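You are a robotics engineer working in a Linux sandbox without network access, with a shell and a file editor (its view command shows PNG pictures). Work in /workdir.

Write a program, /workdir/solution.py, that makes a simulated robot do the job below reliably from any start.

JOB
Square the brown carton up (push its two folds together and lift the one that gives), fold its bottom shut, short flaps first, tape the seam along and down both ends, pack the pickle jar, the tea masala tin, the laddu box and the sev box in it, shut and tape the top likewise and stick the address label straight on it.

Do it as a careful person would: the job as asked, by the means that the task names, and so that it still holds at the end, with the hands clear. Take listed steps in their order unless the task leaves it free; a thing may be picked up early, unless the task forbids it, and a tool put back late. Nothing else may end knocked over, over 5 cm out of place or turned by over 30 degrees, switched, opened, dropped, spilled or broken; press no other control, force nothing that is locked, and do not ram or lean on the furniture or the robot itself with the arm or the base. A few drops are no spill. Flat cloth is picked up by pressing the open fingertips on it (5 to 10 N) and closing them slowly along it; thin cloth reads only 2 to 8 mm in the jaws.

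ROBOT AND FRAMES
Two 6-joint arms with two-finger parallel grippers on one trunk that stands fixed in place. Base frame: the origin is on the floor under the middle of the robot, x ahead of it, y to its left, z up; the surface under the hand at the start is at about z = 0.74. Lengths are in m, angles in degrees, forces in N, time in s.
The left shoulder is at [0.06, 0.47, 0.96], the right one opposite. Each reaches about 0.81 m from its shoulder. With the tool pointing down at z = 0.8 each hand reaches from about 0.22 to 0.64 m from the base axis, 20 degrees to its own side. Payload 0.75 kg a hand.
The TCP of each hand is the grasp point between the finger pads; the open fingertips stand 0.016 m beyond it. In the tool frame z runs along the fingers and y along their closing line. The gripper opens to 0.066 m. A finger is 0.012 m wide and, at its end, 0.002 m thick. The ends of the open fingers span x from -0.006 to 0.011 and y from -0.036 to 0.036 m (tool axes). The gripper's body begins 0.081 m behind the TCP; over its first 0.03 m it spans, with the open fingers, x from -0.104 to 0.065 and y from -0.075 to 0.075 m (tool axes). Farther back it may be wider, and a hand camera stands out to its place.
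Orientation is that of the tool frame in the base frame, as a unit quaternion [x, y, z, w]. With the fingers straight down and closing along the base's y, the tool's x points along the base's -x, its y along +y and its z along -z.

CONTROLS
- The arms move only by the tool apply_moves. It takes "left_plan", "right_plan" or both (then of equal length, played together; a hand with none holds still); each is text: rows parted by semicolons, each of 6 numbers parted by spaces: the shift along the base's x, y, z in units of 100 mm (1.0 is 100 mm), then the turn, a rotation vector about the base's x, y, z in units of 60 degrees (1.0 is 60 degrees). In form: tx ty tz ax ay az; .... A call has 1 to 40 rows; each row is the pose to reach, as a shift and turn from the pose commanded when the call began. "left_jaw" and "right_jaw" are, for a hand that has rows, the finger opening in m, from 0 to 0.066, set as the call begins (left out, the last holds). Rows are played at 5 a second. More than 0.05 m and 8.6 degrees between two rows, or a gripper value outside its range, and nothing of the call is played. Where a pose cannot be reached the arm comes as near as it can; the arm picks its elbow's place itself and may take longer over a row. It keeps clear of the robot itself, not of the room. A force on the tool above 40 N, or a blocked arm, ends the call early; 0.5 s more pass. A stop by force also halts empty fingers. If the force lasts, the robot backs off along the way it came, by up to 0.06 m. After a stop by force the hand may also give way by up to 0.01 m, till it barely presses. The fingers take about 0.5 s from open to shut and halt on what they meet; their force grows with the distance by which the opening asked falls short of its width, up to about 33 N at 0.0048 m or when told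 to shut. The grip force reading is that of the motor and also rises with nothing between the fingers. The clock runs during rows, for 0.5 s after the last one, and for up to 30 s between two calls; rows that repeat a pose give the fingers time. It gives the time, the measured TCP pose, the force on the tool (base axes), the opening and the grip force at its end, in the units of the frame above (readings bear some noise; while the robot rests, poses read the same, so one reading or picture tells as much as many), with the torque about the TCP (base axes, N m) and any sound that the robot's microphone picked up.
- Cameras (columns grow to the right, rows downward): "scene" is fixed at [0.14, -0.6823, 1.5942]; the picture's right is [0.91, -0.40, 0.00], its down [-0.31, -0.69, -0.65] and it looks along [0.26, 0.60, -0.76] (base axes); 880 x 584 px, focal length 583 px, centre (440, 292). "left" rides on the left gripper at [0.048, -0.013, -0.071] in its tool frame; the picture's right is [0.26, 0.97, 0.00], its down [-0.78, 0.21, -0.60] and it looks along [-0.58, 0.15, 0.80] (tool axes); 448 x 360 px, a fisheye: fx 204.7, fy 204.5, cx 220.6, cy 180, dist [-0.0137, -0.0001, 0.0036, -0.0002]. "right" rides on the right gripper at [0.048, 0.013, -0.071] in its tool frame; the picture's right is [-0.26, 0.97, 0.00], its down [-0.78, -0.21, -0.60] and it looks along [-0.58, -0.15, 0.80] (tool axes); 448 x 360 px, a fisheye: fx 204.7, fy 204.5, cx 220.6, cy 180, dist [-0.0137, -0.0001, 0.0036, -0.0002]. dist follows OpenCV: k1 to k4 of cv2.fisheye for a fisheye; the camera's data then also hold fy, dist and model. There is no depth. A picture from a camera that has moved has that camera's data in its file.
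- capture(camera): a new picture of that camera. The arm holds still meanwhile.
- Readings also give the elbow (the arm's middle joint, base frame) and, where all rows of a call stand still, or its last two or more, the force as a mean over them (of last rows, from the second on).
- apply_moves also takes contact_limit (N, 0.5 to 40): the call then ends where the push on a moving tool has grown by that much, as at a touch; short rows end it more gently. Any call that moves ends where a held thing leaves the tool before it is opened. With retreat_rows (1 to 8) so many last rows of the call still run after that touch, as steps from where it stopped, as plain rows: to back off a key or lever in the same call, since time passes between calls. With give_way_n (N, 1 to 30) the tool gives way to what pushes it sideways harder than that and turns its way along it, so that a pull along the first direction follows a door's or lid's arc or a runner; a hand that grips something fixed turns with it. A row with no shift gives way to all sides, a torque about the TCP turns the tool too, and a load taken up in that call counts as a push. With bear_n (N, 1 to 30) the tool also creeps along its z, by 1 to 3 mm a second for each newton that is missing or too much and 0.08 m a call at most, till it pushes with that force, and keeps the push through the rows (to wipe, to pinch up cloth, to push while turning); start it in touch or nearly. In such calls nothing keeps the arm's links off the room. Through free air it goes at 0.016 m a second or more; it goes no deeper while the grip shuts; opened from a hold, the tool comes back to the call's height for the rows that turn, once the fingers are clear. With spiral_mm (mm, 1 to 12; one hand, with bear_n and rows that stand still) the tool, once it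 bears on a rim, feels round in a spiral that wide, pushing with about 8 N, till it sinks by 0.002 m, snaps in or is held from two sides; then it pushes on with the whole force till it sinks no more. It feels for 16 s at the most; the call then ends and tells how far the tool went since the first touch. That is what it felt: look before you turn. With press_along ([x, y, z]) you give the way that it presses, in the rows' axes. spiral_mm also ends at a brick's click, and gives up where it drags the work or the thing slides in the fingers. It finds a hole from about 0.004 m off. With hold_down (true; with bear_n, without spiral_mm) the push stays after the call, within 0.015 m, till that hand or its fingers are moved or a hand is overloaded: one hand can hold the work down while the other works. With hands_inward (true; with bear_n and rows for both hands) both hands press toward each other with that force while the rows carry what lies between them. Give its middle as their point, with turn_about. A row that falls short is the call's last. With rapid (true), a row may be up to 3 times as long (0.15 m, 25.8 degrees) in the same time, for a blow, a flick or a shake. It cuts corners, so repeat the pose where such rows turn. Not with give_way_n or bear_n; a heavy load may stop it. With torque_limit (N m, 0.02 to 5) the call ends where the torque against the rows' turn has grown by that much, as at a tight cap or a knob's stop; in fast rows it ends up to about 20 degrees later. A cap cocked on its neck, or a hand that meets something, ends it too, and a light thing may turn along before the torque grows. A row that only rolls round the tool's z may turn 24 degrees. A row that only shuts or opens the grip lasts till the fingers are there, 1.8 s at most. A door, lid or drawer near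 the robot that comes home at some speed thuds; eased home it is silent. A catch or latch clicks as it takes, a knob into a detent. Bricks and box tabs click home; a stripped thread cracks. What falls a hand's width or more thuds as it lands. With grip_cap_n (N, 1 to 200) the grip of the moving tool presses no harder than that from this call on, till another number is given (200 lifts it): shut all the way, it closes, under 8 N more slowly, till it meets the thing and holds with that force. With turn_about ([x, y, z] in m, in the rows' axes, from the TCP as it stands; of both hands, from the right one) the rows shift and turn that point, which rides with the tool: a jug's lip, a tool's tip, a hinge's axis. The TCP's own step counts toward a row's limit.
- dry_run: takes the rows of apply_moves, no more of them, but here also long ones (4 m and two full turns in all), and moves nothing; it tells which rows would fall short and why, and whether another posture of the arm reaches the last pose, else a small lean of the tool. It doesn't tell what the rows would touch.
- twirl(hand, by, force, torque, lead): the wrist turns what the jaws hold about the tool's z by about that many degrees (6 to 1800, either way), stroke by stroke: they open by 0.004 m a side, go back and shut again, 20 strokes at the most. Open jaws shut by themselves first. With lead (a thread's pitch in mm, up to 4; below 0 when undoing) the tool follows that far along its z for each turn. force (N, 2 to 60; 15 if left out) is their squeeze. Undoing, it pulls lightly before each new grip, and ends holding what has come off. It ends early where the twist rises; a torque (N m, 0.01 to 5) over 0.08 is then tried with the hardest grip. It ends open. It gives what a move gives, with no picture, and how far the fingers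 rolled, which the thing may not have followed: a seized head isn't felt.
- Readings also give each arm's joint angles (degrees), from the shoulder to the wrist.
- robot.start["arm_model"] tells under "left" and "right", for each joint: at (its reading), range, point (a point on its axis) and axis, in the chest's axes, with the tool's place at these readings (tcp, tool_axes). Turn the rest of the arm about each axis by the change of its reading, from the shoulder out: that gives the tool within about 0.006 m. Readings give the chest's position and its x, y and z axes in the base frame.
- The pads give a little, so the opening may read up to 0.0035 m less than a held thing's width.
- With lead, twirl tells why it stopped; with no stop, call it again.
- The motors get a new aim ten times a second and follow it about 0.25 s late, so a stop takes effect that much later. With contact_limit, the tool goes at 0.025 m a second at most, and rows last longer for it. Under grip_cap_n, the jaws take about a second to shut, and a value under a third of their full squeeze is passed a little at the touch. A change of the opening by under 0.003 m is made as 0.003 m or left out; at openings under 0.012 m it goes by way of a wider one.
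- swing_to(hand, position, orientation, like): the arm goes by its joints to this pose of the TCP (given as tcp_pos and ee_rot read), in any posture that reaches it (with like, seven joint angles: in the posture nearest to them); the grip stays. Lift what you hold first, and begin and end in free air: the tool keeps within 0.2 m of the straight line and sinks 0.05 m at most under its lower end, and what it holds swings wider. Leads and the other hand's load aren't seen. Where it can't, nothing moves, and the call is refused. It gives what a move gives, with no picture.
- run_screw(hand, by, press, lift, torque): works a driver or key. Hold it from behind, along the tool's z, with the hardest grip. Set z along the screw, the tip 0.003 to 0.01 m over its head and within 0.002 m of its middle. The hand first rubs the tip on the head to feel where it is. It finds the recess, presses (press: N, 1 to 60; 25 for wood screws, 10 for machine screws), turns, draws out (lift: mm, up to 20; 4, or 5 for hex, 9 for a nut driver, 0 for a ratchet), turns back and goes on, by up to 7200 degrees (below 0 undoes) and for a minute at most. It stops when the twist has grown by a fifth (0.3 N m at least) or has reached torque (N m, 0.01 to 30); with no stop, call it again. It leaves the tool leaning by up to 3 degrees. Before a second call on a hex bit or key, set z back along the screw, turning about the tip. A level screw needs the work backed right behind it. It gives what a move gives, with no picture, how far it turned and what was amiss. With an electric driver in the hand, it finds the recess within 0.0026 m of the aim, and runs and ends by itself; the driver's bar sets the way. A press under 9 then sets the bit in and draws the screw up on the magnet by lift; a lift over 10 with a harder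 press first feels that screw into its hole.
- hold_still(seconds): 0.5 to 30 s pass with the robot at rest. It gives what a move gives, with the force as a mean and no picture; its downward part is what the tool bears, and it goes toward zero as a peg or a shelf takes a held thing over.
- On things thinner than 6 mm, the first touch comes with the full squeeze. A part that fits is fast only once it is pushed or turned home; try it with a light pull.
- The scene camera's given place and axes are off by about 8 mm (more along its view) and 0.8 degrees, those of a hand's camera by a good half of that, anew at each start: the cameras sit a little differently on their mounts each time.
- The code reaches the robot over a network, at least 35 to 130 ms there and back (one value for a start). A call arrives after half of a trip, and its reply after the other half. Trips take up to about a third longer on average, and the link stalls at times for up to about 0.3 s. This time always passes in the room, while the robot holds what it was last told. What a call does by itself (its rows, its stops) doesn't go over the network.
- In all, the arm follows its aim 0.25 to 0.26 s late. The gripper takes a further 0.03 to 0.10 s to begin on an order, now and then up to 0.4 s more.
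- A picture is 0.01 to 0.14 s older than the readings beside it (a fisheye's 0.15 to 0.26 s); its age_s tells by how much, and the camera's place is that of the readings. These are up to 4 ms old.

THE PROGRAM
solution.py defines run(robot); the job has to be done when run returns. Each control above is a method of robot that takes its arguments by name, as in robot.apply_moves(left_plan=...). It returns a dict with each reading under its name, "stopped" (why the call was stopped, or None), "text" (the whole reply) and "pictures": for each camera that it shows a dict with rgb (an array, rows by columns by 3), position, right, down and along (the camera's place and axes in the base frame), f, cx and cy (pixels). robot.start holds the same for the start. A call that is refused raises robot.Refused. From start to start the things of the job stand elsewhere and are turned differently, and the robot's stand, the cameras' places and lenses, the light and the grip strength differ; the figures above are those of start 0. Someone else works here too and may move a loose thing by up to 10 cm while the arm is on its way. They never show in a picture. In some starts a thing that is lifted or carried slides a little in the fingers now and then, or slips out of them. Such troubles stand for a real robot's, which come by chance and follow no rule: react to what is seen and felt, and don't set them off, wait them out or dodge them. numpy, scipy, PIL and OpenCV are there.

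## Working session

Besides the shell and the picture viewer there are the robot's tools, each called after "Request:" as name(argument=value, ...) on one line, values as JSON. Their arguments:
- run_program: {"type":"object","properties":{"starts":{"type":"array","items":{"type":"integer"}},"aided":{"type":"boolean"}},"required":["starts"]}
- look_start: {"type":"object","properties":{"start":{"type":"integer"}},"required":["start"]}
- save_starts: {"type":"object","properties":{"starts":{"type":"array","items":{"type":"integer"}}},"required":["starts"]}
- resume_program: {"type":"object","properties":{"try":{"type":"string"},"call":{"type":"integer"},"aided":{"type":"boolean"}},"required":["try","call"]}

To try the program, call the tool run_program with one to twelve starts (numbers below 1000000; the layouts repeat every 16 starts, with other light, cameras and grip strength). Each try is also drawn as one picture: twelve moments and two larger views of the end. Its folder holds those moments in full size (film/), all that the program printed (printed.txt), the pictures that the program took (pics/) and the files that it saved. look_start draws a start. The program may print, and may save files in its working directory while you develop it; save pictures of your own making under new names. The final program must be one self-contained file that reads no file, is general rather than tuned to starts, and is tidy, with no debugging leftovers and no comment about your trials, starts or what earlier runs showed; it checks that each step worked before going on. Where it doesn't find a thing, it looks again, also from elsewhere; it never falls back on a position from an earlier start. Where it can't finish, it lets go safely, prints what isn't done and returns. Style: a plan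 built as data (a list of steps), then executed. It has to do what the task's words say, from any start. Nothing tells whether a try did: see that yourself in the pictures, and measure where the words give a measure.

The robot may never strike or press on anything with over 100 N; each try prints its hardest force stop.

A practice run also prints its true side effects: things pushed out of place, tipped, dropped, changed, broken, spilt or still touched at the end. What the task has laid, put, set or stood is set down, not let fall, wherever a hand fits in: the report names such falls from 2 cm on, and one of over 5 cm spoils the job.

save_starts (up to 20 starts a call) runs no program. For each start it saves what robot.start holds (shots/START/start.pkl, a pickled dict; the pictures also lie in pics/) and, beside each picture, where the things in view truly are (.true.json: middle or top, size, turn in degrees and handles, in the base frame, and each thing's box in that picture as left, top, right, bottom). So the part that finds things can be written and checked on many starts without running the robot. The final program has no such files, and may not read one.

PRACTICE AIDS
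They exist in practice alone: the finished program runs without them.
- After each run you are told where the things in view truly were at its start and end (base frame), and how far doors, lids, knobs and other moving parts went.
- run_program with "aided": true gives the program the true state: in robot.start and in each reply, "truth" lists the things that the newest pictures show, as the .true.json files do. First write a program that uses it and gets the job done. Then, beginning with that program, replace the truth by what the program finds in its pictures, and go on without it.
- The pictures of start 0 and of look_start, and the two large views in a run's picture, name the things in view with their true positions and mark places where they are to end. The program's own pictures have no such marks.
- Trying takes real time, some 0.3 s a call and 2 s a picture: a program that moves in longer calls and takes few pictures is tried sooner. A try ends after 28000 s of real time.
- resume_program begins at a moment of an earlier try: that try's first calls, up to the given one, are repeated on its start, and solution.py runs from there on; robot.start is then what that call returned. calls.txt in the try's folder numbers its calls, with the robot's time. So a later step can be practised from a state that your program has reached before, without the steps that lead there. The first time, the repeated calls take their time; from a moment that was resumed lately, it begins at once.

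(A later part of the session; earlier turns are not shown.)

```bash
cd /workdir; cat src/c_rig.py src/f_carton.py
```

```text
def friction_band(q):
    """How far each joint's order must lead its angle, in degrees, to move it backward and forward."""
    lever = (np.linalg.norm(UPPER_ARM) * np.sin(np.radians(q[1] + 11.2)) + FOREARM * np.sin(np.radians(q[1] + q[2]))) / 0.55
    half = vec(0.25, 0.4 + 1.0 * lever, 0.55, 0.22, 0.3, 0.2)
    middle = vec(0, -0.6 * lever, 0, 0, 0, 0)
    return middle - half, middle + half


AMPLE, CRAMPED = 0.02, -0.008

# A part of a hand's way: its poses, the opening of its jaws, the things its fingers may meet and those left out of account.
Leg = namedtuple("Leg", "poses width touch ignore", defaults=[(), ()])


class Rig:
    """Moves the two arms along paths given in true coordinates, and takes pictures."""

    def __init__(self, robot):
        self.robot = robot
        self.state = robot.start
        self.errors = {hand: ArmErrors(hand) for hand in HANDS}
        self.aim, self.wish, self.lead = {}, {}, {hand: np.zeros(6) for hand in HANDS}
        self.load = {hand: np.zeros((0, 4)) for hand in HANDS}
        self.solids = {"table": [block((0.7, 0, TABLE - 0.1), (1.04, 2.0, 0.2))],
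                       "trunk": [block((-0.1, 0, 0.63), (0.55, 1.4, 0.41))],
                       "leaflet": [block((0.1, 0, 0.15), (0.2, 0.5, 0.34)).placed(Pose((0.61, 0, TABLE), turn(Y, 30)))]}
        for hand in HANDS:
            self.sync(hand)

    def read(self, hand):
        return Pose(self.state[hand + "_tcp_pos"], Rotation.from_quat(self.state[hand + "_ee_rot"]).as_matrix())

    def joints(self, hand):
        return np.delete(np.array(self.state[hand + "_joint angles"], float), 2)

    def width(self, hand):
        return self.state[hand + "_width"]

    def force(self, hand):
        return np.array(self.state[hand + "_ft_force"], float)

    def pose(self, hand):
        """Where the tool truly is."""
        return self.errors[hand].true_pose(self.read(hand), self.joints(hand))

    def true_joints(self, hand):
        return self.wish[hand] + self.errors[hand].values[:6]

    def goal(self, hand):
        """Where the tool was last told to be."""
        return chain(hand, self.true_joints(hand))[2]

    def sync(self, hand):
        """Takes the arm's present place as the one it was told, so that the next move makes up for the rest."""
        self.wish[hand] = joints_for(hand, self.read(hand))[0]
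        self.aim[hand] = chain(hand, self.wish[hand] + self.lead[hand])[2]

    def move(self, left=None, right=None, speed=0.12, spin=35.0, jaws=None, rest=0, by_joints=False, free=True,
             **options):
        """Takes the hands through waypoints in step with each other.

        free names the hands that end in free air (True: all that move)."""
        ways = {hand: [way] if isinstance(way, Pose) else list(way)
                for hand, way in zip(HANDS, (left, right)) if way is not None}
        free = list(ways) if free is True else free or ()
        for hand in jaws or ():
            ways.setdefault(hand, [self.goal(hand)])
        count = max(len(way) for way in ways.values())
        ways = {hand: [self.goal(hand)] + way + [way[-1]] * (count - len(way)) for hand, way in ways.items()}
        rows = self._orders(self._paced(ways, min(speed / 5, 0.04), min(spin / 5, 7.0), by_joints))
        rows += [rows[-1]] * rest
        options.update({hand + "_jaw": float(np.clip(width, 0, 0.066)) for hand, width in (jaws or {}).items()})
        size = int(np.ceil(len(rows) / np.ceil(len(rows) / 40)))
        for first in range(0, len(rows), size):
            self._play(rows[first:first + size], options)
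        LOG('   mv', self.robot.n, *[(h[0], (self.goal(h).to(self.pose(h)) * np.repeat([1000, 57.3], 3)).round(0).astype(int).tolist(), self.force(h).round(0).astype(int).tolist()) for h in ways])
        for hand in free:
            self.sync(hand)

    def wait(self, seconds):
        self.state = self.robot.hold_still(seconds=seconds)

    def balls(self, hand, angles=None, width=None):
        """The balls that cover an arm and its load at each of a series of true joint angles."""
        angles = [self.true_joints(hand)] if angles is None else angles
        on_tool = np.r_[hand_balls(hand, self.width(hand) if width is None else width), self.load[hand]]
        return np.array([arm_balls(hand, q, on_tool) for q in angles])

    def gaps(self, balls, touch=(), ignore=()):
        """For each set of balls, its least gap to the things in the room. The fingers may touch some of them."""
        least = np.full(len(balls), 1.0)
        for name, solids in self.solids.items():
            part = balls[:, FINGERS:] if name in touch else balls
            for solid in solids if name not in ignore else ():
                least = np.minimum(least, (solid.distance(part[..., :3]) - part[..., 3]).min(1))
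        return least

    def leeway(self, hand, angles):
        """How many degrees true joint angles, and their readings, keep from the joints' limits."""
        both = np.array([angles, angles - self.errors[hand].values[:6]])
        return min((both - JOINT_RANGE[:, 0]).min(), (JOINT_RANGE[:, 1] - both).min())

    def ease(self, hand, poses):
        """The joint angles along poses, and how far they keep from all limits, reckoned as a length."""
        angles, spare = (np.array(part) for part in zip(*(joints_for(hand, pose) for pose in poses)))
        limits = min(self.leeway(hand, angles) - 2, angles[:, 4].min() - 15, 60 - np.abs(np.diff(angles, axis=0)).max(initial=0))
        return angles, min(spare.min() - 0.004, 0.002 * limits)

    def sweep(self, hand, leg):
        return self.balls(hand, self.ease(hand, leg.poses)[0], leg.width)

    def room(self, hand, legs, beside=None):
        """The least gap that an arm keeps along legs: to things, to its own limits and to the balls beside it."""
        least = AMPLE
        for leg in legs:
            angles, slack = self.ease(hand, leg.poses)
            if slack < 0:
                return slack - 0.1
            balls = self.balls(hand, angles, leg.width)
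            least = min(least, slack, self.gaps(balls, leg.touch, leg.ignore).min())
            if beside is not None:
                least = min(least, apart(balls[:, None], beside).min() - 0.012)
        return least - 0.002 * np.abs(angles[:, [3, 5]]).max() / 90

    def ranked(self, hand, options, legs, cost=None, beside=None):
        """A hand's options with their worth, best first. legs(hand, *option) gives the way that one stands for."""
        worths = [self.room(hand, legs(hand, *option), beside) - (cost(*option) if cost else 0) for option in options]
        return [(worths[i], options[i]) for i in np.argsort(worths)[::-1]]

    def choose(self, hand, options, legs, cost=None, beside=None):
        """The option that leaves a hand most room, beside the other arm as it stands or as given."""
        beside = self.balls(other(hand)) if beside is None else beside
        worth, option = self.ranked(hand, list(options), legs, cost, beside)[0]
        LOG('  choose', sys._getframe(1).f_code.co_name, hand, round(worth, 4), option, explain(self, hand, legs(hand, *option), beside))
        if worth < CRAMPED:
            raise Failure(f"the {hand} hand has no room")
        return option

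    def best_pair(self, options, legs, cost=None):
        """The most room that both hands can have, also between them on their last legs, and the options that give it."""
        options = options if isinstance(options, dict) else dict.fromkeys(HANDS, list(options))
        best = [[(worth, option, self.sweep(hand, legs(hand, *option)[-1]))
                 for worth, option in self.ranked(hand, list(options[hand]), legs, cost)[:30]] for hand in HANDS]

        def least(a, b):
            return min(a[0], b[0], apart(a[2], b[2]).min() - 0.012)
        pair = max(product(*best), key=lambda pair: least(*pair) + 0.1 * (pair[0][0] + pair[1][0]))
        LOG('  choose', sys._getframe(2).f_code.co_name, round(least(*pair), 4), [(round(p[0], 4), p[1], explain(self, h, legs(h, *p[1]))) for h, p in zip(HANDS, pair)])
        return least(*pair), {hand: choice[1] for hand, choice in zip(HANDS, pair)}

    def choose_pair(self, options, legs, cost=None):
        room, pair = self.best_pair(options, legs, cost)
        if room < CRAMPED:
            raise Failure("the hands have no room")
        return pair

    def back_off(self, *hands):
        """Takes hands a short way out of what they are at: backward and upward, as far as there is room for that."""
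        def legs(hand, *direction):
            return [Leg([self.goal(hand).shifted(distance * unit(direction)) for distance in (0.02, 0.045)], self.width(hand))]
        ways = {}
        for hand in hands:
            usual = unit(Z - self.goal(hand).R[:, 2])
            directions = [tuple(usual)] + [way for way in product((-1, 0, 1), (-1, 0, 1), (0, 0.5, 1.5)) if any(way)]
            best = self.ranked(hand, directions, legs, lambda *way: -0.01 * unit(way) @ usual, self.balls(other(hand)))[0][1]
            ways[hand] = legs(hand, *best)[0].poses[-1]
        self.move(**ways, speed=0.1)

    def travel(self, left=None, right=None, jaws=None, speed=0.25, spin=42.0, rest=0):
        """Takes the hands through free air to poses, round whatever stands in the way."""
        targets = {hand: pose for hand, pose in zip(HANDS, (left, right)) if pose is not None}
        widths = {hand: (jaws or {}).get(hand, self.width(hand)) for hand in HANDS}
        ends = {hand: (self.true_joints(hand), joints_for(hand, targets[hand])[0] if hand in targets
                       else self.true_joints(hand)) for hand in HANDS}
        for routes in self._routes(ends, widths):
            ways = {hand: [chain(hand, q)[2] for q in routes[hand][1:]] for hand in targets}
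            return self.move(**ways, jaws=jaws, speed=speed, spin=spin, rest=rest, by_joints=True)
        raise Failure("there is no free way for the " + " and ".join(targets) + " arm")

    def _routes(self, ends, widths):
        """Series of joint angles from start to end for both arms that keep clear of everything."""
        dice = np.random.default_rng(0)

        def sweep(hand, route):
            share = np.linspace(0, 1, 13)[:, None]
            return self.balls(hand, np.concatenate([a + share * (b - a) for a, b in zip(route, route[1:])]), widths[hand])

        def clear(gaps, *sweeps):
            gone = np.r_[0, np.cumsum(sum(np.linalg.norm(np.diff(balls[:, 0], axis=0), axis=1) for balls in sweeps))]
            first, last = (min(0.7 * gap, gap - 0.003) for gap in gaps[[0, -1]])
            return (gaps >= np.minimum(np.minimum(first + 0.12 * gone, last + 0.12 * (gone[-1] - gone)), 0.022)).all()

        def detours(hand):
            start, end = ends[hand]
            yield [start, start + (end - start) / 3, end + (start - end) / 3, end]
            if np.abs(end - start).max() > 1.0:
                for size in np.linspace(0.03, 0.25, 150):
                    vias = []
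                    for q, far in ((start, end), (end, start)):
                        pose = chain(hand, q + dice.uniform(0, 0.3) * (far - q) * dice.integers(2))[2]
                        pose = pose.shifted(size * (dice.normal(size=3) * 0.4 + Z * dice.random())).ahead(-size * dice.random())
                        angles, slack = self.ease(hand, [pose])
                        vias += [angles[0]] if slack > 0.004 else []
                    if len(vias) == 2:
                        yield [start, *vias, end]

        found = {hand: [] for hand in HANDS}
        sources = {hand: detours(hand) for hand in HANDS}
        for _ in range(150):
            for hand in HANDS:
                route = next(sources[hand], None)
                balls = None if route is None else sweep(hand, route)
                if route is not None and clear(self.gaps(balls), balls):
                    found[hand].append((route, balls))
                    for partner, others in found[other(hand)][:6]:
                        if clear(apart(balls, others) - 0.015, balls, others):
                            yield {hand: route, other(hand): partner}

    def _paced(self, ways, stride, swing, by_joints):
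        """True joint angles at even paces along the ways."""
        dense = {hand: [way[0]] for hand, way in ways.items()}
        for hand, way in ways.items():
            q = self.true_joints(hand)
            for b in way[1:]:
                start, q = q, joints_for(hand, b)[0]
                parts = np.linspace(0, 1, 25)[1:] if by_joints else [1.0]
                dense[hand] += [chain(hand, start + t * (q - start))[2] if t < 1 else b for t in parts]
        costs = np.max([[max(a.gap(b)[0] / stride, a.gap(b)[1] / swing, 1e-6) for a, b in zip(way, way[1:])]
                        for way in dense.values()], axis=0)
        clock = np.r_[0, np.cumsum(costs)]
        ticks = np.linspace(0, clock[-1], int(np.ceil(clock[-1])) + 1)[1:]
        paces = {hand: [self.true_joints(hand)] for hand in ways}
        for place in np.interp(ticks, clock, np.arange(len(clock))):
            for hand, way in dense.items():
                i = min(int(place), len(way) - 2)
                pose = way[i].nudged((place - i) * way[i].to(way[i + 1]))
                q, spare = joints_for(hand, pose)
                if spare < 0.001 or self.leeway(hand, q) < 0 or np.abs(q - paces[hand][-1]).max() > 45:
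                    LOG('   path', hand, q.round(0), round(spare, 4))
                    raise Failure(f"the {hand} arm can't follow its path")
                paces[hand].append(q)
        return paces

    def _orders(self, paces):
        """Rows of (pose to order, angles wished, lead), with each joint led by what its friction takes."""
        rows = [{hand: (self.aim[hand], self.wish[hand], self.lead[hand]) for hand in paces}]
        for k in range(1, len(next(iter(paces.values())))):
            row = {}
            for hand, angles in paces.items():
                wish = angles[k] - self.errors[hand].values[:6]
                lead = np.clip(rows[-1][hand][2] + 4 * (angles[k] - angles[k - 1]), *friction_band(wish))
                row[hand] = (chain(hand, wish + lead)[2], wish, lead)
            last = rows[-1]
            parts = int(np.max([np.array(last[hand][0].gap(row[hand][0])) / (0.048, 8.3) for hand in row])) + 1
            rows += [{hand: (last[hand][0].nudged(t * last[hand][0].to(row[hand][0])), *row[hand][1:]) for hand in row}
                     for t in np.arange(1, parts + 1) / parts]
        return rows[1:]

    def _play(self, rows, options):
        scale = np.repeat([10.0, 3 / np.pi], 3)
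        plans = {hand + "_plan": ";".join(" ".join(f"{v:.5f}" for v in self.aim[hand].to(row[hand][0]) * scale)
                                          for row in rows) for hand in rows[0]}
        self.state = self.robot.apply_moves(**plans, **options)
        stopped = self.state["stopped"] or ("out of reach" if "out of reach" in self.state["text"] else None)
        for hand, last in rows[-1].items():
            self.aim[hand], self.wish[hand], self.lead[hand] = last
            if stopped:
                self.lead[hand] = np.zeros(6)
                self.sync(hand)
        if stopped:
            raise (Slipped if "left the tool" in stopped else Failure)("a move was " + stopped.split(";")[0])

    def view(self, camera):
        view = View(self.robot.capture(camera=camera)["pictures"][camera])
        if camera in HANDS:
            view.read, view.joints = view.pose, self.joints(camera)
            view.pose = self.errors[camera].true_camera(view.read, view.joints)
        for hand in HANDS:
            q = self.joints(hand) + self.errors[hand].values[:6]
            view.hide(arm_balls(hand, q, hand_balls(hand, self.width(hand))) + (0, 0, 0, 0.004))
        return view


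# ---------------------------------------------------------------- the erected carton

WALLS = ("near", "far", "left", "right")
FLAPS = tuple(wall + " flap" for wall in WALLS)
PANELS = WALLS + FLAPS + tuple(wall + " foot" for wall in WALLS)
HINGES = vec(0.048, 0.048, 0.044, 0.044)
PANEL_HALVES = np.array([(span / 2 + BOARD / 2, BOARD / 2, hinge) for span, hinge in zip((LENGTH, LENGTH, WIDTH, WIDTH), HINGES)]
                        + [(span / 2 - 0.003, BOARD / 2, FLAP / 2) for span in (LENGTH, LENGTH, WIDTH, WIDTH)] * 2)


class Carton(namedtuple("Carton", "x y yaw corner near far left right roll under lift", defaults=[0.0] * 7)):
    """The carton on the table. Its x runs along it toward the robot's right, its z toward the end being worked on.

    corner is the angle between two walls (90: square); near, far, left and right are the angles of the flaps at the
    working end and under is that of the other four (90: shut). With a roll of 0 it stands, working end up; with
    one of 90 it lies, that end toward the robot."""

    def but(self, **changes):
        return self._replace(**changes)

    def toward(self, end, share):
        return Carton(*(np.array(self) + share * (np.array(end) - np.array(self))))

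    def shut(self):
        return Carton(*self[:3], *[90.0] * 5, *self[8:])

    @property
    def is_shut(self):
        return self == self.shut()

    def flipped(self):
        """The same lying carton, reckoned from its other end."""
        return Carton(self.x, self.y, self.yaw, 180 - self.corner, *[self.under] * 4, self.roll + 180, 90.0)

    @cached_property
    def _panels(self):
        """The middles and axes of walls and flaps in the carton's frame; y points out of a panel's outer face."""
        c, s = cos_sin(self.corner)
        out = np.array([-Y, Y, (-s, c, 0), (s, -c, 0)])
        along = out[:, [1, 0, 2]] * (1, -1, 0)
        walls = np.array([(-c * WIDTH, -s * WIDTH, 0), (c * WIDTH, s * WIDTH, 0), -X * LENGTH, X * LENGTH]) / 2 + out * BOARD / 2
        middles, axes = [walls], [np.stack([along, out, np.tile(Z, (4, 1))], 2)]
        for end, angles in ((Z, self[4:8]), (-Z, [self.under] * 4)):
            c, s = cos_sin(np.array(angles)[:, None])
            middles.append(walls + HINGES[:, None] * end + FLAP / 2 * (end * c - out * s))
            axes.append(np.stack([along * end[2], out * c + end * s, end * c - out * s], 2))
        return np.concatenate(middles), np.concatenate(axes)

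    @cached_property
    def pose(self):
        R = turn(Z, self.yaw) @ turn(X, self.roll)
        middles, axes = self._panels
        lowest = (middles @ R[2] - (np.abs(R[2] @ axes) * PANEL_HALVES).sum(1)).min()
        return Pose((self.x, self.y, TABLE + self.lift - lowest), R)

    @property
    def top(self):
        """The frame in the middle of the working end, on the level of the long flaps' hinges."""
        return self.pose.ahead(HINGES[0])

    def panel(self, name):
        return self.pose @ Pose(*(part[PANELS.index(name)] for part in self._panels))

    def flap(self, wall, angle=None):
        """The frame on the hinge of a flap of the working end, z toward its free edge."""
        return (self if angle is None else self.but(**{wall: angle})).panel(wall + " flap").ahead(-FLAP / 2)

    def solids(self):
        middles, axes = self._panels
        return [Solid(Pose(p, R), half, colour="card") for p, R, half in zip(self.pose @ middles, self.pose.R @ axes, PANEL_HALVES)]

    def points(self):
        """Points spread over all its panels."""
        grid = np.array(list(product(np.linspace(-1, 1, 7), [0], np.linspace(-1, 1, 4))))
        return np.concatenate([solid.pose @ (grid * solid.half) for solid in self.solids()])


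def track_carton(views, *guesses):
    """The carton as the pictures show it, starting from the likeliest of the guesses, and how well it fits."""
    steps = vec(0.02, 0.02, 8, 8, 20, 20, 20, 20)

    def varied(carton, values):
        return Carton(*values, *carton[len(values):])

    def search(guess):
        def score(values):
            carton = varied(guess, values)
            strain = np.abs((np.array(carton[:8]) - guess[:8]) / steps) @ (0, 0, 0, 4, 4, 4, 4, 4)
            return overlap(views, carton.solids()) - strain - 50 * max(max(carton[4:8]) - 92, 0)
        free = 3 if guess.is_shut else 8
        values, best = climb(score, np.r_[climb(score, guess[:3], steps[:3])[0], guess[3:free]], steps[:free])
        return best, free, varied(guess, values)
    _, free, rough = max(search(guess) for guess in guesses)
    values, quality = fit_edges(views, lambda values: varied(rough, values).solids(), rough[:free], steps[:free] / 3)
    return varied(rough, values), quality
```

```bash
cd /workdir; cat src/d_sight.py src/g_things.py src/h_job.py
```

```text
# ---------------------------------------------------------------- finding shapes in pictures

def colour_maps(rgb):
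    """For each colour that things are known by, how well each pixel shows it, from 0 to 1."""
    smooth = cv2.GaussianBlur(rgb.astype(np.float32), (0, 0), 0.7)
    r, g, b = np.moveaxis(np.log(smooth + 8), 2, 0)
    rg, gb = r - g, g - b
    glare = ramp(smooth[..., 0], 240, 254)
    warmth = 1.5 * rg + gb + 0.12 * glare
    return {"card": ramp(warmth, 0.02, 0.56) * ramp(gb, 0.62, 0.4) * ramp(rg, 0.75, 0.5) * ramp(gb, -0.02, 0.08),
            "table": ramp(rg, 0.04, 0.0) * ramp(2 * gb - rg, -0.02, 0.08),
            "red": ramp(rg - 0.8 * np.abs(gb), 0.15, 0.7),
            "orange": ramp(gb, 0.2, 0.75) * ramp(rg + 0.15 * glare, 0.05, 0.25),
            "green": ramp(-rg, 0.12, 0.55) * ramp(gb, -0.05, 0.1),
            "pink": ramp(rg - gb, 0.03, 0.35) * ramp(gb, 0.08, -0.02) * ramp(rg, 0.9, 0.6),
            "blue": ramp(b - r, 0.2, 0.8) * ramp(gb, 0.0, -0.15),
            "white": ramp(smooth.min(2), 90, 230),
            "dark": ramp(smooth[..., 0], 150, 60) * ramp(b - r, -0.15, 0.0),
            "light": np.log(smooth.sum(2) + 40)}


def filled(mask):
    """The mask with each of its patches filled out to its hull, so that print on a thing counts as part of it."""
    patches = cv2.morphologyEx(mask.astype(np.uint8), cv2.MORPH_CLOSE, np.ones((5, 5), np.uint8))
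    for patch in cv2.findContours(patches, cv2.RETR_EXTERNAL, cv2.CHAIN_APPROX_SIMPLE)[0]:
        cv2.fillConvexPoly(patches, cv2.convexHull(patch), 1)
    return patches


def sample(image, pixels):
    return ndimage.map_coordinates(image, [pixels[..., 1], pixels[..., 0]], order=1, mode="nearest")


def placed(marks, pose):
    """Marks (rows of a point, the tangent there and the inward direction) taken into a frame."""
    return np.stack([pose @ marks[:, 0], marks[:, 1] @ pose.R.T, marks[:, 2] @ pose.R.T], 1)


def trace(view, image, marks, reach, kind="fall"):
    """Looks across each mark for a fall of the image toward the outer side, a step either way or a thin valley.

    Returns the pixel found, the normal there and the strength of the find: 0 if there is none, -1 if it is hidden."""
    at = view.project(marks[:, 0])
    tangent = view.project(marks[:, 0] + 0.001 * marks[:, 1]) - at
    tangent /= np.linalg.norm(tangent, axis=1, keepdims=True) + 1e-9
    normal = tangent[:, ::-1] * vec(1, -1)
    inward = view.project(marks[:, 0] + 0.001 * marks[:, 2]) - at
    normal *= np.where((normal * inward).sum(1) > 0, -1.0, 1.0)[:, None]
    steps = np.arange(-reach - 4, reach + 4.01, 0.5)
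    across = at[:, None] + steps[None, :, None] * normal[:, None]
    profile = np.mean([sample(image, across + k * tangent[:, None]) for k in (-2, -1, 0, 1, 2)], axis=0)
    if kind == "valley":
        response = ndimage.gaussian_filter1d(profile, 3.0, order=2, axis=1) * 30
    else:
        response = -ndimage.gaussian_filter1d(profile, 2.0, order=1, axis=1) * 6
        response = np.abs(response) if kind == "step" else response
    weighted = response * (np.abs(steps) <= reach) * (1 - 0.4 * (steps / reach) ** 2)
    best = np.clip(weighted.argmax(1), 1, len(steps) - 2)
    low, mid, high = (response[np.arange(len(best)), best + k] for k in (-1, 0, 1))
    offset = steps[best] + 0.5 * np.clip(0.5 * (low - high) / np.minimum(low - 2 * mid + high, -1e-9), -1, 1)
    found = at + offset[:, None] * normal
    strength = np.where((mid >= low) & (mid >= high) & view.shows(found), np.maximum(mid, 0), 0.0)
    return found, normal, np.where(view.shows(at), strength, -1.0)


def overlap(views, solids):
    """How much of the pictures the solids account for: pixels of their colour count for them, others against."""
    solids = [solid for solid in solids if solid.colour]
    corners = [solid.corners() for solid in solids]
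    colours = list(dict.fromkeys(solid.colour for solid in solids))
    total = 0.0
    for view in views:
        pixels = np.clip(8 * view.project(np.concatenate(corners)) - 4, -3e4, 3e4).astype(np.int32)
        painted = np.zeros(view.evidence(colours[0]).shape, np.uint8)
        for solid, points in zip(solids, np.split(pixels, np.cumsum([len(c) for c in corners]))):
            cv2.fillConvexPoly(painted, cv2.convexHull(points), 1 + colours.index(solid.colour), shift=4)
        total += sum(view.evidence(colour)[painted == 1 + i].sum() for i, colour in enumerate(colours))
    return total


def climb(score, values, steps):
    """Betters the values one at a time, in ever smaller steps."""
    values, best = np.array(values, float), score(values)
    for size in (1.0, 0.5, 0.25, 0.12):
        for _ in range(8):
            before = best
            for move in np.r_[np.diag(steps), -np.diag(steps)] * size:
                trial = score(values + move)
                if trial > best:
                    values, best = values + move, trial
            if best == before:
                break
    return values, best


def edge_finds(view, solids, reach):
    """Where the picture shows the solids' edges: (solid's index, its marks, pixels, normals, weights) for each."""
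    finds = []
    for index, solid in enumerate(solids):
        marks = solid.outline(view.pose.p, 0.008) if solid.colour else []
        if not len(marks):
            continue
        point, tangent, inward = np.moveaxis(placed(marks, solid.pose), 1, 0)
        outward = np.cross(tangent, point - view.pose.p)
        outward *= -np.sign((outward * inward).sum(1, keepdims=True)) / np.linalg.norm(outward, axis=1, keepdims=True)
        rays = point + 0.003 * outward - view.pose.p
        depth = np.linalg.norm(rays, axis=1)
        behind = np.array([each.range(view.pose.p, rays / depth[:, None]) - depth for each in solids])
        alike = behind[[each.colour == solid.colour for each in solids]].min(0)
        for chosen, image, kind, weight in (
                (np.isinf(alike) & (behind.min(0) > -0.01), view.colours[solid.colour], "fall", 1.0),
                (np.isfinite(alike) & (alike > 0.012), view.colours["light"], "step", 0.5)):
            if chosen.any():
                found, normal, strength = trace(view, image, placed(marks[chosen], solid.pose), reach, kind)
                weights = np.where(strength < 0, np.nan, weight * ramp(strength, 0.03, 0.12))
                finds.append((index, marks[chosen, 0], found, normal, weights))
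    return finds


def fit_edges(views, build, values, spread, reaches=(7, 4, 2.5)):
    """Adjusts the values from which solids are built till their edges lie on those in the pictures.

    Returns them, with the share of the edges in sight that were found in place."""
    first, values = np.array(values, float), np.array(values, float)
    for reach in reaches:
        finds = [edge_finds(view, build(values), reach) for view in views]
        if not all(finds):
            return values, 0.0
        found, normal, weights = ([np.concatenate([f[k] for f in each]) for each in finds] for k in (2, 3, 4))
        weights = np.concatenate(weights)

        def gaps(trial):
            solids = build(trial)
            return np.concatenate([
                ((view.project(np.concatenate([solids[f[0]].pose @ f[1] for f in each])) - pixels) * normals).sum(1)
                for view, each, pixels, normals in zip(views, finds, found, normal)])
        values = least_squares(lambda trial: np.r_[gaps(trial) * np.nan_to_num(weights), (trial - first) / spread],
                               values, loss="cauchy", f_scale=reach / 3, x_scale=spread, max_nfev=8).x
    in_place = (np.abs(gaps(values)) < 2.0) & (weights > 0.2)
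    return values, in_place.sum() / max(np.isfinite(weights).sum(), 12)


# ---------------------------------------------------------------- the other things

JAR, TIN, LADDU, SEV = GOODS = ("pickle jar", "tea masala tin", "laddu box", "sev box")
GUN, LABEL = "tape gun", "address label"
TRAY = TABLE + 0.004
LABEL_SIZE = vec(0.114, 0.076, 0.0006)

# The hand that looks after a thing, the height of its frame at rest, the turns it may have and its parts from the bottom up.
Thing = namedtuple("Thing", "hand level yaws parts")
THINGS = {
    JAR: Thing("left", TRAY + 0.036, [0], [drum((0, 0, 0), 0.026, 0.072), drum((0, 0, 0.029), 0.0225, 0.014, "red")]),
    TIN: Thing("left", TRAY + 0.035, [0], [drum((0, 0, 0), 0.028, 0.07), drum((0, 0, 0.03), 0.028, 0.01, "green")]),
    LADDU: Thing("left", TRAY + 0.02, [0, 60, 120], [block((0, 0, 0), (0.05, 0.085, 0.04), "pink")]),
    SEV: Thing("left", TRAY + 0.0225, [0, 60, 120], [block((0, 0, 0), (0.045, 0.08, 0.045), "blue")]),
    GUN: Thing("right", TABLE + 0.029, [-30, -10, 10, 30], [
        block((-0.02, 0.008, 0), (0.066, 0.042, 0.052)), block((-0.11, 0.04, -0.027), (0.16, 0.06, 0.004)),
        Solid(Pose((-0.235, 0.034, -0.001), turn(Y, 90)), (0.014, 0.011, 0.065), 0.006, "red"),
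        drum((-0.11, 0.0605, 0), 0.052, 0.048, "orange"), drum((-0.11, 0.0605, 0.0235), 0.0365, 0.002, "red")]),
    LABEL: Thing("right", TABLE + 0.075, [-30, -10, 10, 30], [
        block((0.026, 0, -0.038), (0.118, 0.12, 0.074), "dark"), block((0, 0, 0), LABEL_SIZE, "white")]),
}
ZONES = {"left": ((0.46, 0.33), (0.2, 0.26)), "right": ((0.48, -0.38), (0.26, 0.26))}


def parts_at(name, pose):
    return [part.placed(pose) for part in THINGS[name].parts]


def find_thing(views, name, near=None):
    """Where a thing rests, near a pose or anywhere on its side of the table, and how well it fits there."""
    thing = THINGS[name]

    def build(values):
        return parts_at(name, flat_pose(*values, thing.level))

    def score(values):
        return overlap(views, build(values))
    middle, half = (near.p, (0.12, 0.12)) if near else ZONES[thing.hand]
    grid = product(*(middle[i] + np.arange(-half[i], half[i] + 0.001, 0.02) for i in (0, 1)), thing.yaws)
    rough = max((climb(score, start, (0.015, 0.015, 15)) for start in sorted(grid, key=score)[-4:]), key=lambda c: c[1])[0]
    values, quality = fit_edges(views, build, rough, vec(0.01, 0.01, 10))
    return flat_pose(*values, thing.level), quality


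def find_held(view, name, expected, pivot, spread):
    """The pose of a thing in the hand, given how far it may have shifted in its own axes and turned about a point of it."""
    def pose(values):
        return expected @ Pose(pivot).nudged(values) @ Pose(-pivot)
    rough = climb(lambda values: overlap([view], parts_at(name, pose(values))) - 3 * np.sum((values / spread) ** 2),
                  np.zeros(6), spread)[0]
    values, quality = fit_edges([view], lambda values: parts_at(name, pose(values)), rough, spread)
    return pose(values), quality


def find_table_edge(views):
    """A point of the table's front edge and the direction from it across the table."""
    edge = []
    for view in views:
        table, points = from_above(view, view.colours["table"] * (1 - view.hidden), TABLE, (0.29, 0.0), (0.13, 0.4), 0.004)
        seen = from_above(view, 1.0 - view.hidden, TABLE, (0.29, 0.0), (0.13, 0.4), 0.004)[0] > 0.99
        for column, shown, line in zip(table.T > 0.5, seen.T, points.swapaxes(0, 1)):
            first = int(np.argmax(np.convolve(column, np.ones(5), "valid") == 5))
            if first > 3 and shown[first - 4:first].all():
                edge.append(line[first])
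    if len(edge) < 20:
        return None
    edge = np.array(edge)
    lines = [Pose(point, turn(Z, yaw)) for point in edge[::4] for yaw in np.arange(-20, 20.1, 2)]
    return max(lines, key=lambda line: (np.abs((edge - line.p) @ line.R[:, 0]) < 0.005).sum())


# ---------------------------------------------------------------- what is known, and looking

class Job(Rig):
    """The rig together with what is known of the things round it."""

    def __init__(self, robot):
        super().__init__(robot)
        self.mounts = {hand: self.read(hand).inv() @ View(robot.start["pictures"][hand]).pose for hand in HANDS}
        self.carton = self.edge = None
        self.views = []
        self.places = {}
        self.homes = {}
        self.held = {}
        self.attempt = 0

    def note_carton(self, carton):
        self.carton = carton
        self.solids.update({name: [solid] for name, solid in zip(PANELS, carton.solids())})

    def note_thing(self, name, pose):
        self.places[name] = pose
        self.solids[name] = parts_at(name, pose)

    def note_held(self, hand, name, grip, balls):
        """Takes note of a thing in a hand: the tool's pose in the thing's frame, and balls that cover the thing."""
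        self.held[hand] = (name, grip)
        self.load[hand] = np.c_[grip.inv() @ balls[:, :3], balls[:, 3]]
        if name != LABEL:
            self.solids.pop(name, None)

    def note_let_go(self, hand):
        self.held.pop(hand, None)
        self.load[hand] = np.zeros((0, 4))

    def carton_room(self, carton):
        """The least gap between the carton, were it so, and the things round it or the edge of the table."""
        points = carton.points()
        gaps = [solid.distance(points).min() for name, solids in self.solids.items()
                if name not in PANELS + ("table",) for solid in solids]
        feet = points[points[:, 2] < TABLE + 0.008]
        return min(gaps + list((feet - self.edge.p) @ self.edge.R[:, 0] + 0.04))

    def vantage(self, hand, target, azimuth, dip, distance, beside=None):
        """A tool pose from which the hand's camera sees a target, looking about that way and that far down."""
        def legs(hand, swing, rise, roll, further):
            R = turn(Z, azimuth + swing) @ turn(Y, dip + rise) @ turn(X, roll)
            camera = tool(target - (distance + further) * R[:, 0], R[:, 0], -R[:, 2]) @ Pose(R=turn(X, -22))
            return [Leg([camera @ self.mounts[hand].inv()], 0.066)]
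        options = product((0, -20, 20), (0, -12, 12), range(-150, 151, 30), (0, 0.05))
        option = self.choose(hand, options, legs, lambda swing, rise, roll, further: 1e-4 * (abs(swing) + abs(rise)) + 0.05 * further, beside)
        return legs(hand, *option)[0].poses[0]

    def peek(self, hand, target, azimuth, dip, distance):
        self.travel(**{hand: self.vantage(hand, target, azimuth, dip, distance)}, jaws={hand: 0.066}, rest=2)
        return self.view(hand)

    def look(self, *guesses):
        """Looks at the carton with both hands, if need be from several sides, and takes note of how it is."""
        guesses = guesses or (self.carton,)
        self.note_carton(guesses[0])
        target, views = self.carton.pose.p + 0.02 * Z, []
        for swing, dip, distance in ((0, 52, 0.28), (20, 65, 0.3), (-20, 42, 0.33)):
            poses, beside = {}, np.array([[(0, 0, 0, 0)]])
            for hand in HANDS:
                azimuth = heading(target - shoulder(hand)) - SIDE[hand] * swing
                poses[hand] = self.vantage(hand, target, azimuth, dip, distance, beside)
                beside = self.sweep(hand, Leg([poses[hand]], 0.066))
            self.travel(**poses, jaws=dict.fromkeys(HANDS, 0.066), rest=2)
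            views += [self.view(hand) for hand in HANDS]
            carton, quality = track_carton(views, *guesses)
            if quality > 0.38:
                self.note_carton(carton)
                self.views = views
                return carton
        raise Failure("the carton can't be made out")

    def scan(self, hand):
        """Pictures that between them show a hand's side of the table."""
        targets = [vec(*ZONES[hand][0], TABLE + 0.04) + shift * X for shift in (-0.06, 0.09)]
        return [self.peek(hand, target, heading(target - shoulder(hand)), 75, 0.3) for target in targets]

    def find(self, name):
        """Looks for a thing close up where it was, else on its whole side of the table, and takes note of it."""
        hand = THINGS[name].hand
        for dip in (75, 60, 85):
            near = self.places[name]
            target = near @ THINGS[name].parts[-1].pose.p
            pose, quality = find_thing([self.peek(hand, target, heading(target - shoulder(hand)), dip, 0.2)], name, near)
            if quality < 0.4:
                pose, quality = find_thing(self.scan(hand), name)
            if quality > 0.3:
                self.note_thing(name, pose)
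                if pose.gap(near)[0] < 0.04:
                    return pose
        raise Failure(f"the {name} can't be found")

    def confirm(self, name):
        """Makes sure, from where the hand is, that a thing still rests where it did. Returns its pose."""
        known = self.places[name]
        pose, quality = find_thing([self.view(THINGS[name].hand)], name, known)
        shift, angle = pose.gap(known)
        if quality < 0.35 or shift > 0.02:
            raise Failure(f"the {name} isn't where it was")
        pose = pose if angle < 20 else Pose(pose.p, known.R)
        self.note_thing(name, pose)
        return pose

    def confirm_carton(self, *hands):
        """Makes sure, from where the hands are, that the carton is still where it was."""
        carton, quality = track_carton([self.view(hand) for hand in hands], self.carton)
        if quality < 0.35 or carton.pose.gap(self.carton.pose)[0] > 0.015:
            raise Failure("the carton isn't where it was")
        self.note_carton(carton)

    def park(self, *hands):
        away = [hand for hand in hands if self.goal(hand).gap(parked(hand))[0] > 0.03]
        if away:
            self.travel(**{hand: parked(hand) for hand in away})


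def attitudes(out, leans, sways=(-30, -15, 0, 15, 30), rolls=range(0, 360, 45)):
    """Options for a hand that points down: the way out, its lean toward that and across it, and its roll."""
    return list(product([heading(out)], leans, sways, rolls))


def attitude(azimuth, lean, sway, roll):
    return turn(Z, azimuth) @ turn(X, -sway) @ turn(Y, lean) @ turn(Z, roll) @ turn(Y, 180)


def tips_at(point, R):
    """The tool's pose with the middle of its fingertips at a point."""
    return Pose(point, R).ahead(-0.016)


def calibrate(job):
    """Looks at the flat carton from many sides with both hands, and so learns its place and the arms' errors."""
    rough, score = max((search_flat(job.view(camera)) for camera in ("scene", "right")), key=lambda find: find[1])
    sightings, views = [], []
    for hand in HANDS[::-1]:
        job.park(other(hand))
        for pose in survey_poses(hand, rough.p, job.mounts[hand], 7):
            job.move(**{hand: pose}, speed=0.2, spin=40, by_joints=True, rest=2)
            views.append((hand, job.view(hand)))
            sightings += filter(None, [sight_flat(views[-1][1], hand)])
    if min(sum(sighting["hand"] == hand for sighting in sightings) for hand in HANDS) < 4:
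        raise Failure("the flat carton can't be made out")
    errors, flat, misfits = solve_errors(sightings, sightings[-1]["rough"])
    LOG('calibrated', flat.p, heading(flat.R[:, 0]), misfits.round(1), [errors[h].values for h in HANDS])
    if (misfits > 8).sum() > 2:
        raise Failure("the pictures of the flat carton don't agree")
    job.errors = errors
    for hand, view in views:
        view.pose = errors[hand].true_camera(view.read, view.joints)
    job.edge = find_table_edge([view for _, view in views])
    if job.edge is None:
        raise Failure("the edge of the table can't be made out")
    job.note_carton(Carton(*flat.p[:2], heading(flat.R[:, 0]), 2.0, roll=90.0))


def survey(job):
    """Finds the goods, the tape gun and the label."""
    for hand in HANDS:
        views = job.scan(hand)
        for name in (name for name, thing in THINGS.items() if thing.hand == hand):
            pose, quality = find_thing(views, name)
            job.note_thing(name, pose)
            if quality < 0.4:
                job.find(name)
```

```bash
cd /workdir; cat src/j_carry.py src/m_pack.py
```

```text
# ---------------------------------------------------------------- carrying and turning the carton

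def pinch(carton, wall, slant, flip, along):
    """The tool's pose with its pads on a flap, the hand slanting along the hinge."""
    return carton.flap(wall) @ tool(vec(along, 0, FLAP - 0.016), turn(Y, slant) @ -Z, Y * flip)


def lifted(start, end, lift):
    return [start.toward(end, share).but(lift=lift * min(1, 8 * share, 8 * (1 - share))) for share in np.linspace(0, 1, 17)]


def free_spot(job, carton, xs, ys):
    """The carton at that one of the places where it has room, the first of each being the handiest."""
    return max((carton.but(x=x, y=y) for x, y in product(xs, ys)),
               key=lambda c: min(job.carton_room(c), 0.03) - 0.2 * np.hypot(c.x - xs[0], c.y - ys[0]))


def lying_spot(job, carton):
    return free_spot(job, carton.but(yaw=-90.0), (0.43, 0.445, 0.415), (0.0, 0.02, -0.02))


def carrying(job, end):
    """The room that the hands have to carry the carton by its short flaps, their grips and the carton's way."""
    start = job.carton
    way = [start.toward(start.but(left=0.0, right=0.0), share) for share in (0, 0.33, 0.67)]
    way += lifted(start.but(left=0.0, right=0.0), end.but(left=0.0, right=0.0), 0.015)

    def legs(hand, *option):
        poses = [pinch(carton, hand, *option) for carton in way[:1] + way[3::2]]
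        return [Leg([poses[0].ahead(-0.045), poses[0]], 0.04, [hand + " flap"]),
                Leg(poses, 0.0, ignore=PANELS)]
    options = product(range(-70, 71, 10), (1, -1), (-0.03, -0.015, 0, 0.015, 0.03))
    return *job.best_pair(options, legs, lambda slant, flip, along: 0.1 * abs(along)), way


def carry(job, end):
    """Takes the carton by its two short flaps and sets it down elsewhere."""
    start = job.carton
    room, grips, way = carrying(job, end)
    if room < CRAMPED:
        raise Failure("the hands have no room to carry the carton")

    def hands(carton, back=0.0):
        return {hand: pinch(carton, hand, *grips[hand]).ahead(-back) for hand in HANDS}
    job.travel(**hands(start, 0.045), jaws=dict.fromkeys(HANDS, 0.04), rest=1)
    job.move(**hands(start, 0.02), speed=0.06)
    job.move(**hands(start), speed=0.05, rest=1)
    job.move(jaws=dict.fromkeys(HANDS, 0.0), rest=4, free=False)
    if min(map(job.width, HANDS)) < 0.0012:
        raise Failure("a short flap was missed")
    job.move(**{hand: [hands(carton)[hand] for carton in way] for hand in HANDS}, speed=0.08, spin=25, rest=1, free=False)
    job.note_carton(way[-1])
    job.move(jaws=dict.fromkeys(HANDS, 0.03), rest=3)
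    job.back_off(*HANDS)
    carton = job.look(way[-1], start)
    if carton.roll != end.roll or carton.pose.gap(way[-1].pose)[0] > 0.025 or abs(carton.yaw - end.yaw) > 10:
        raise Failure("the carton isn't where it was to be set")


def stand_up(job):
    """Stands the carton, working end up, in the middle of the table, but not so far left as to overhang the goods."""
    y = np.clip(min(job.places[name].p[1] for name in GOODS) - 0.225, -0.04, 0.01)
    end = free_spot(job, job.carton.but(roll=0.0, yaw=-90.0), (0.375, 0.36, 0.39), (y, y - 0.02, y + 0.02))
    if job.carton.roll and carrying(job, end)[0] < 0.003:
        carry(job, lying_spot(job, job.carton))
    carry(job, end)


def hug(carton, hand, splay, slant, flip, gap):
    """The tool's pose with open jaws astride a near upright edge, the edge of one pad on the end wall."""
    near = -X * SIDE[hand]
    c, s = cos_sin(splay)
    along = -(Y * s + near * c) * cos_sin(slant)[0] - Z * cos_sin(slant)[1]
    pose = tool(near * 0.041 + Y * (BOARD / 2 + gap) + Z * 0.008, along, (near * s - Y * c) * flip)
    return carton.panel(hand) @ pose @ Pose((0.006 * np.sign(pose.R[1, 0]), 0.033 * flip, -0.016))


def hugging(job):
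    """The room that the hands have to take the carton between them and lay it down, their grips and the carton's way."""
    start = job.carton
    way = lifted(start, lying_spot(job, start.but(roll=-90.0)), 0.008)

    def legs(hand, *option):
        return [Leg([hug(start, hand, *option, 0.008).ahead(-0.04), hug(start, hand, *option, 0)], 0.066, PANELS),
                Leg([hug(carton, hand, *option, -0.016) for carton in way[::2]], 0.066, ignore=PANELS)]
    return *job.best_pair(product((45, 50, 55), range(20, 51, 5), (1, -1)), legs,
                          lambda splay, slant, flip: 1e-4 * (abs(splay - 55) + abs(slant - 35))), way


def shove(job, distance):
    """Pushes the standing carton toward its far side with the open right hand."""
    carton, wall = job.carton, job.carton.panel("near")

    def legs(hand, *form):
        way = [tips_at(wall @ vec(0, out, -0.035), attitude(*form)) for out in (0.025, 0.007 - distance)]
        return [Leg(way[:1], 0.066), Leg(way, 0.066, ignore=PANELS)]
    way = legs("right", *job.choose("right", attitudes(wall.R[:, 1], (25, 35, 45), [0], (0, 180)), legs))[1].poses
    job.travel(right=way[0], jaws={"right": 0.066}, rest=1)
    job.move(right=way[1], speed=0.05, rest=1)
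    job.move(right=way[0])
    x, y, _ = carton.pose @ (distance * Y)
    job.look(carton.but(x=x, y=y))


def tip_over(job):
    """Takes the carton between both hands and lays it down, its taped end away from the robot."""
    room, grips, way = hugging(job)
    if room < 0.004:
        shove(job, 0.05)
        room, grips, way = hugging(job)
    if room < CRAMPED:
        raise Failure("the hands have no room to tip the carton over")
    start, end = way[0], way[-1]

    def hands(carton, gap, back=0.0):
        return {hand: hug(carton, hand, *grips[hand], gap).ahead(-back) for hand in HANDS}
    job.travel(**hands(start, 0.008, 0.04), jaws=dict.fromkeys(HANDS, 0.066), rest=1)
    job.move(**hands(start, 0.008), speed=0.05, rest=1)
    job.move(**hands(start, -0.016), speed=0.03, rest=2, free=False)
    job.move(**{hand: [hands(carton, -0.016)[hand] for carton in way] for hand in HANDS}, speed=0.07, spin=25, rest=1, free=False)
    job.move(**hands(end, 0.008), speed=0.05)
    job.note_carton(end.flipped())
    job.back_off(*HANDS)
    if job.look(end.flipped(), start.toward(end.but(roll=0.0), 0.3)).roll == 0:
        raise Failure("the carton did not tip over")


# ---------------------------------------------------------------- packing

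# Where each of the goods stands in the carton, the level of the floor there, and how it leans to keep a finger off the wall.
BERTHS = {JAR: (-0.059, 0.034, -0.042, 0), TIN: (-0.058, -0.033, -0.042, 0),
          LADDU: (0.069, 0.0, -0.042, -12), SEV: (0.009, 0.0, -0.046, 0)}


def berth(carton, name, about_face=0):
    x, y, floor, lean = BERTHS[name]
    half = THINGS[name].parts[0].half
    return carton.pose @ Pose((x, y, floor + half[2] + half[0] * abs(cos_sin(lean)[1])), turn(Y, lean) @ turn(Z, about_face))


def pack(job, name):
    """Takes one of the goods by its top and sets it down in the carton."""
    body = THINGS[name].parts[0]
    opening = 2 * body.half[0] + 0.007
    job.park("right")
    place = job.find(name)

    def grip_at(pitch):
        return tool(vec(0, 0, body.half[2] - 0.014), turn(X, pitch) @ -Z, X).ahead(-0.016)

    def legs(hand, yaw, pitch, about_face):
        taken, set_down = place @ Pose(R=turn(Z, yaw)) @ grip_at(pitch), berth(job.carton, name, about_face) @ grip_at(pitch)
        return [Leg([taken.shifted(0.08 * Z), taken], 0.066, ignore=(name,)),
                Leg([set_down.shifted(0.13 * Z), set_down], opening, WALLS + GOODS)]
    options = product(range(0, 360, 15) if body.rounding else (0, 180), range(-30, 31, 10), (0, 180))
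    yaw, pitch, about_face = job.choose("left", options, legs, lambda yaw, pitch, about_face: 2e-4 * abs(pitch))
    grip = grip_at(pitch)
    taken = legs("left", yaw, pitch, about_face)[0].poses[-1]
    job.travel(left=taken.shifted(0.06 * Z), jaws={"left": 0.066}, rest=2)
    seen = job.confirm(name)
    taken = taken.shifted(seen.p - place.p) if body.rounding else seen @ place.inv() @ taken
    job.move(left=taken.shifted(0.025 * Z), speed=0.06, rest=1)
    job.move(left=taken, speed=0.05, rest=1)
    job.move(jaws={"left": 0.0}, rest=6, free=False, grip_cap_n=20)
    if job.width("left") < 0.03:
        raise Failure(f"the {name} was missed")
    job.places[name] = taken @ grip.inv()
    job.note_held("left", name, grip, np.array([(0, y, 0, 0.036) for y in ((0,) if body.rounding else (-0.02, 0.02))]))
    job.move(left=taken.shifted(0.09 * Z), speed=0.08)
    job.travel(left=(berth(job.carton, name, about_face) @ grip).shifted(0.12 * Z), speed=0.2, rest=2)
    job.confirm_carton("left")
    set_down = berth(job.carton, name, about_face) @ grip
    job.move(left=set_down.shifted(0.1 * Z), speed=0.05, rest=1)
    job.move(left=set_down.shifted(0.02 * Z), speed=0.06)
    if job.width("left") < 0.03 or job.pose("left").p[2] > set_down.p[2] + 0.03:
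        raise Failure(f"the {name} did not go into the carton")
    job.move(left=set_down.shifted(-0.001 * Z), speed=0.04, rest=1, free=False)
    job.move(jaws={"left": opening}, rest=3, grip_cap_n=200)
    job.note_let_go("left")
    job.note_thing(name, berth(job.carton, name))
    job.move(left=[set_down.ahead(-0.03), set_down.ahead(-0.03).shifted(0.11 * Z)], speed=0.08, rest=2)
    job.confirm_carton("left")


def check_packing(job):
    job.look()
    for name in GOODS:
        job.solids.pop(name, None)


# ---------------------------------------------------------------- the label

LABEL_BALLS = np.array([(*(turn(Y, 43) @ vec(x, y, 0) - 0.057 * X), 0.02) for x in (0.04, 0.095) for y in (-0.02, 0.02)])


def label_grip(swing, dip, flip):
    """The tool's pose in the label's frame, with its pads on the end that stands out from the feeder."""
    R = turn(Y, dip)
    return tool(vec(-0.044, 0, 0), R @ turn(Z, swing) @ X, R @ Z * flip).ahead(-0.016)


def label_spot(carton, across, about_face):
    return carton.top @ Pose((0, across, BOARD / 2), turn(Z, about_face))


def laying(spot, grip):
    """The way of the hand that lays the hanging label down, free end first, without dragging it."""
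    return [spot @ grip.shifted(vec(0.1 - np.sqrt(0.01 - height ** 2), 0, height)) for height in (0.07, 0.06, 0.05, 0.04, 0.03, 0.024)]


def stick_label(job):
    job.park("left")
    place = job.find(LABEL)

    def legs(hand, swing, dip, flip, across, about_face):
        grip = label_grip(swing, dip, flip)
        return [Leg([place @ grip.shifted(-0.035 * X), place @ grip], 0.03, [LABEL]),
                Leg(laying(label_spot(job.carton, across, about_face), grip)[::5], 0.008, PANELS)]
    options = product([*range(-90, -29, 10), *range(30, 91, 10)], (25, 30, 40), (1, -1), (-0.02, 0.02), (0, 180))
    *form, across, about_face = job.choose("right", options, legs, lambda swing, dip, *_: 1e-4 * (abs(abs(swing) - 65) + abs(dip - 30)))
    grip = label_grip(*form)
    job.travel(right=place @ grip.shifted(-0.035 * X), jaws={"right": 0.03}, rest=2)
    place = job.confirm(LABEL)
    job.move(right=place @ grip.shifted(-0.017 * X), speed=0.05, rest=1)
    job.move(right=place @ grip, speed=0.04, rest=1)
    job.move(jaws={"right": 0.0}, rest=4, free=False)
    job.move(right=[place @ grip.shifted(by) for by in (vec(-0.043, 0, 0.026), vec(-0.033, 0, 0.075), vec(-0.033, 0, 0.135))], speed=0.05)
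    job.note_held("right", LABEL, grip, LABEL_BALLS)
    spot = label_spot(job.carton, across, about_face)
    way = laying(spot, grip)
    job.travel(right=way[0].shifted(0.03 * Z), rest=2)
    job.note_let_go("right")
    job.move(right=way, speed=0.04, rest=1)

    def press(hand, *form):
        return [Leg([tips_at(spot @ vec(0.04, 0, z), attitude(*form)) for z in (0.04, 0.004)], 0.0, PANELS)]
    form = job.choose("left", attitudes(job.carton.top.R[:, 1], (10, 25, 40), (-40, -20, 0, 20, 40), range(0, 360, 30)), press)
    pin = [tips_at(spot @ vec(0.04, 0, z), attitude(*form)) for z in (0.04, 0.008, -0.008)]
    job.travel(left=pin[0], jaws={"left": 0.0}, rest=1)
    job.move(left=pin[1], speed=0.05, rest=1)
    job.move(left=pin[2], speed=0.03, rest=2, free=False)
    loose = way[-1].shifted(0.003 * Z)
    job.move(right=loose, jaws={"right": 0.008}, rest=4, free=False)
    job.move(right=loose.shifted(-0.05 * spot.R[:, 0]), speed=0.03, free=False)
    job.move(right=job.goal("right").ahead(-0.05).shifted(0.04 * Z), jaws={"right": 0.05})
    job.move(left=pin[1::-1])
    job.park("right")
    smooth_label(job, spot)
    job.look()


def smooth_label(job, spot):
    """Presses the label on from end to end, with a fingertip near each of its long edges."""
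    def dabs(heights, *form):
        return [tips_at(spot @ vec(x, 0, z), attitude(*form)) for x in np.linspace(0.048, -0.048, 5) for z in heights]
    form = job.choose("left", attitudes(spot.R[:, 0], range(-40, 41, 10), [0], (0, 180)),
                      lambda hand, *form: [Leg(dabs([0.003], *form), 0.054, PANELS)], lambda azimuth, lean, *_: 1e-4 * abs(lean))
    way = dabs((0.012, -0.008, 0.012), *form)
    job.travel(left=way[0].shifted(0.02 * Z), jaws={"left": 0.054})
    job.move(left=way + [way[-1].shifted(0.03 * Z)], speed=0.04)
```

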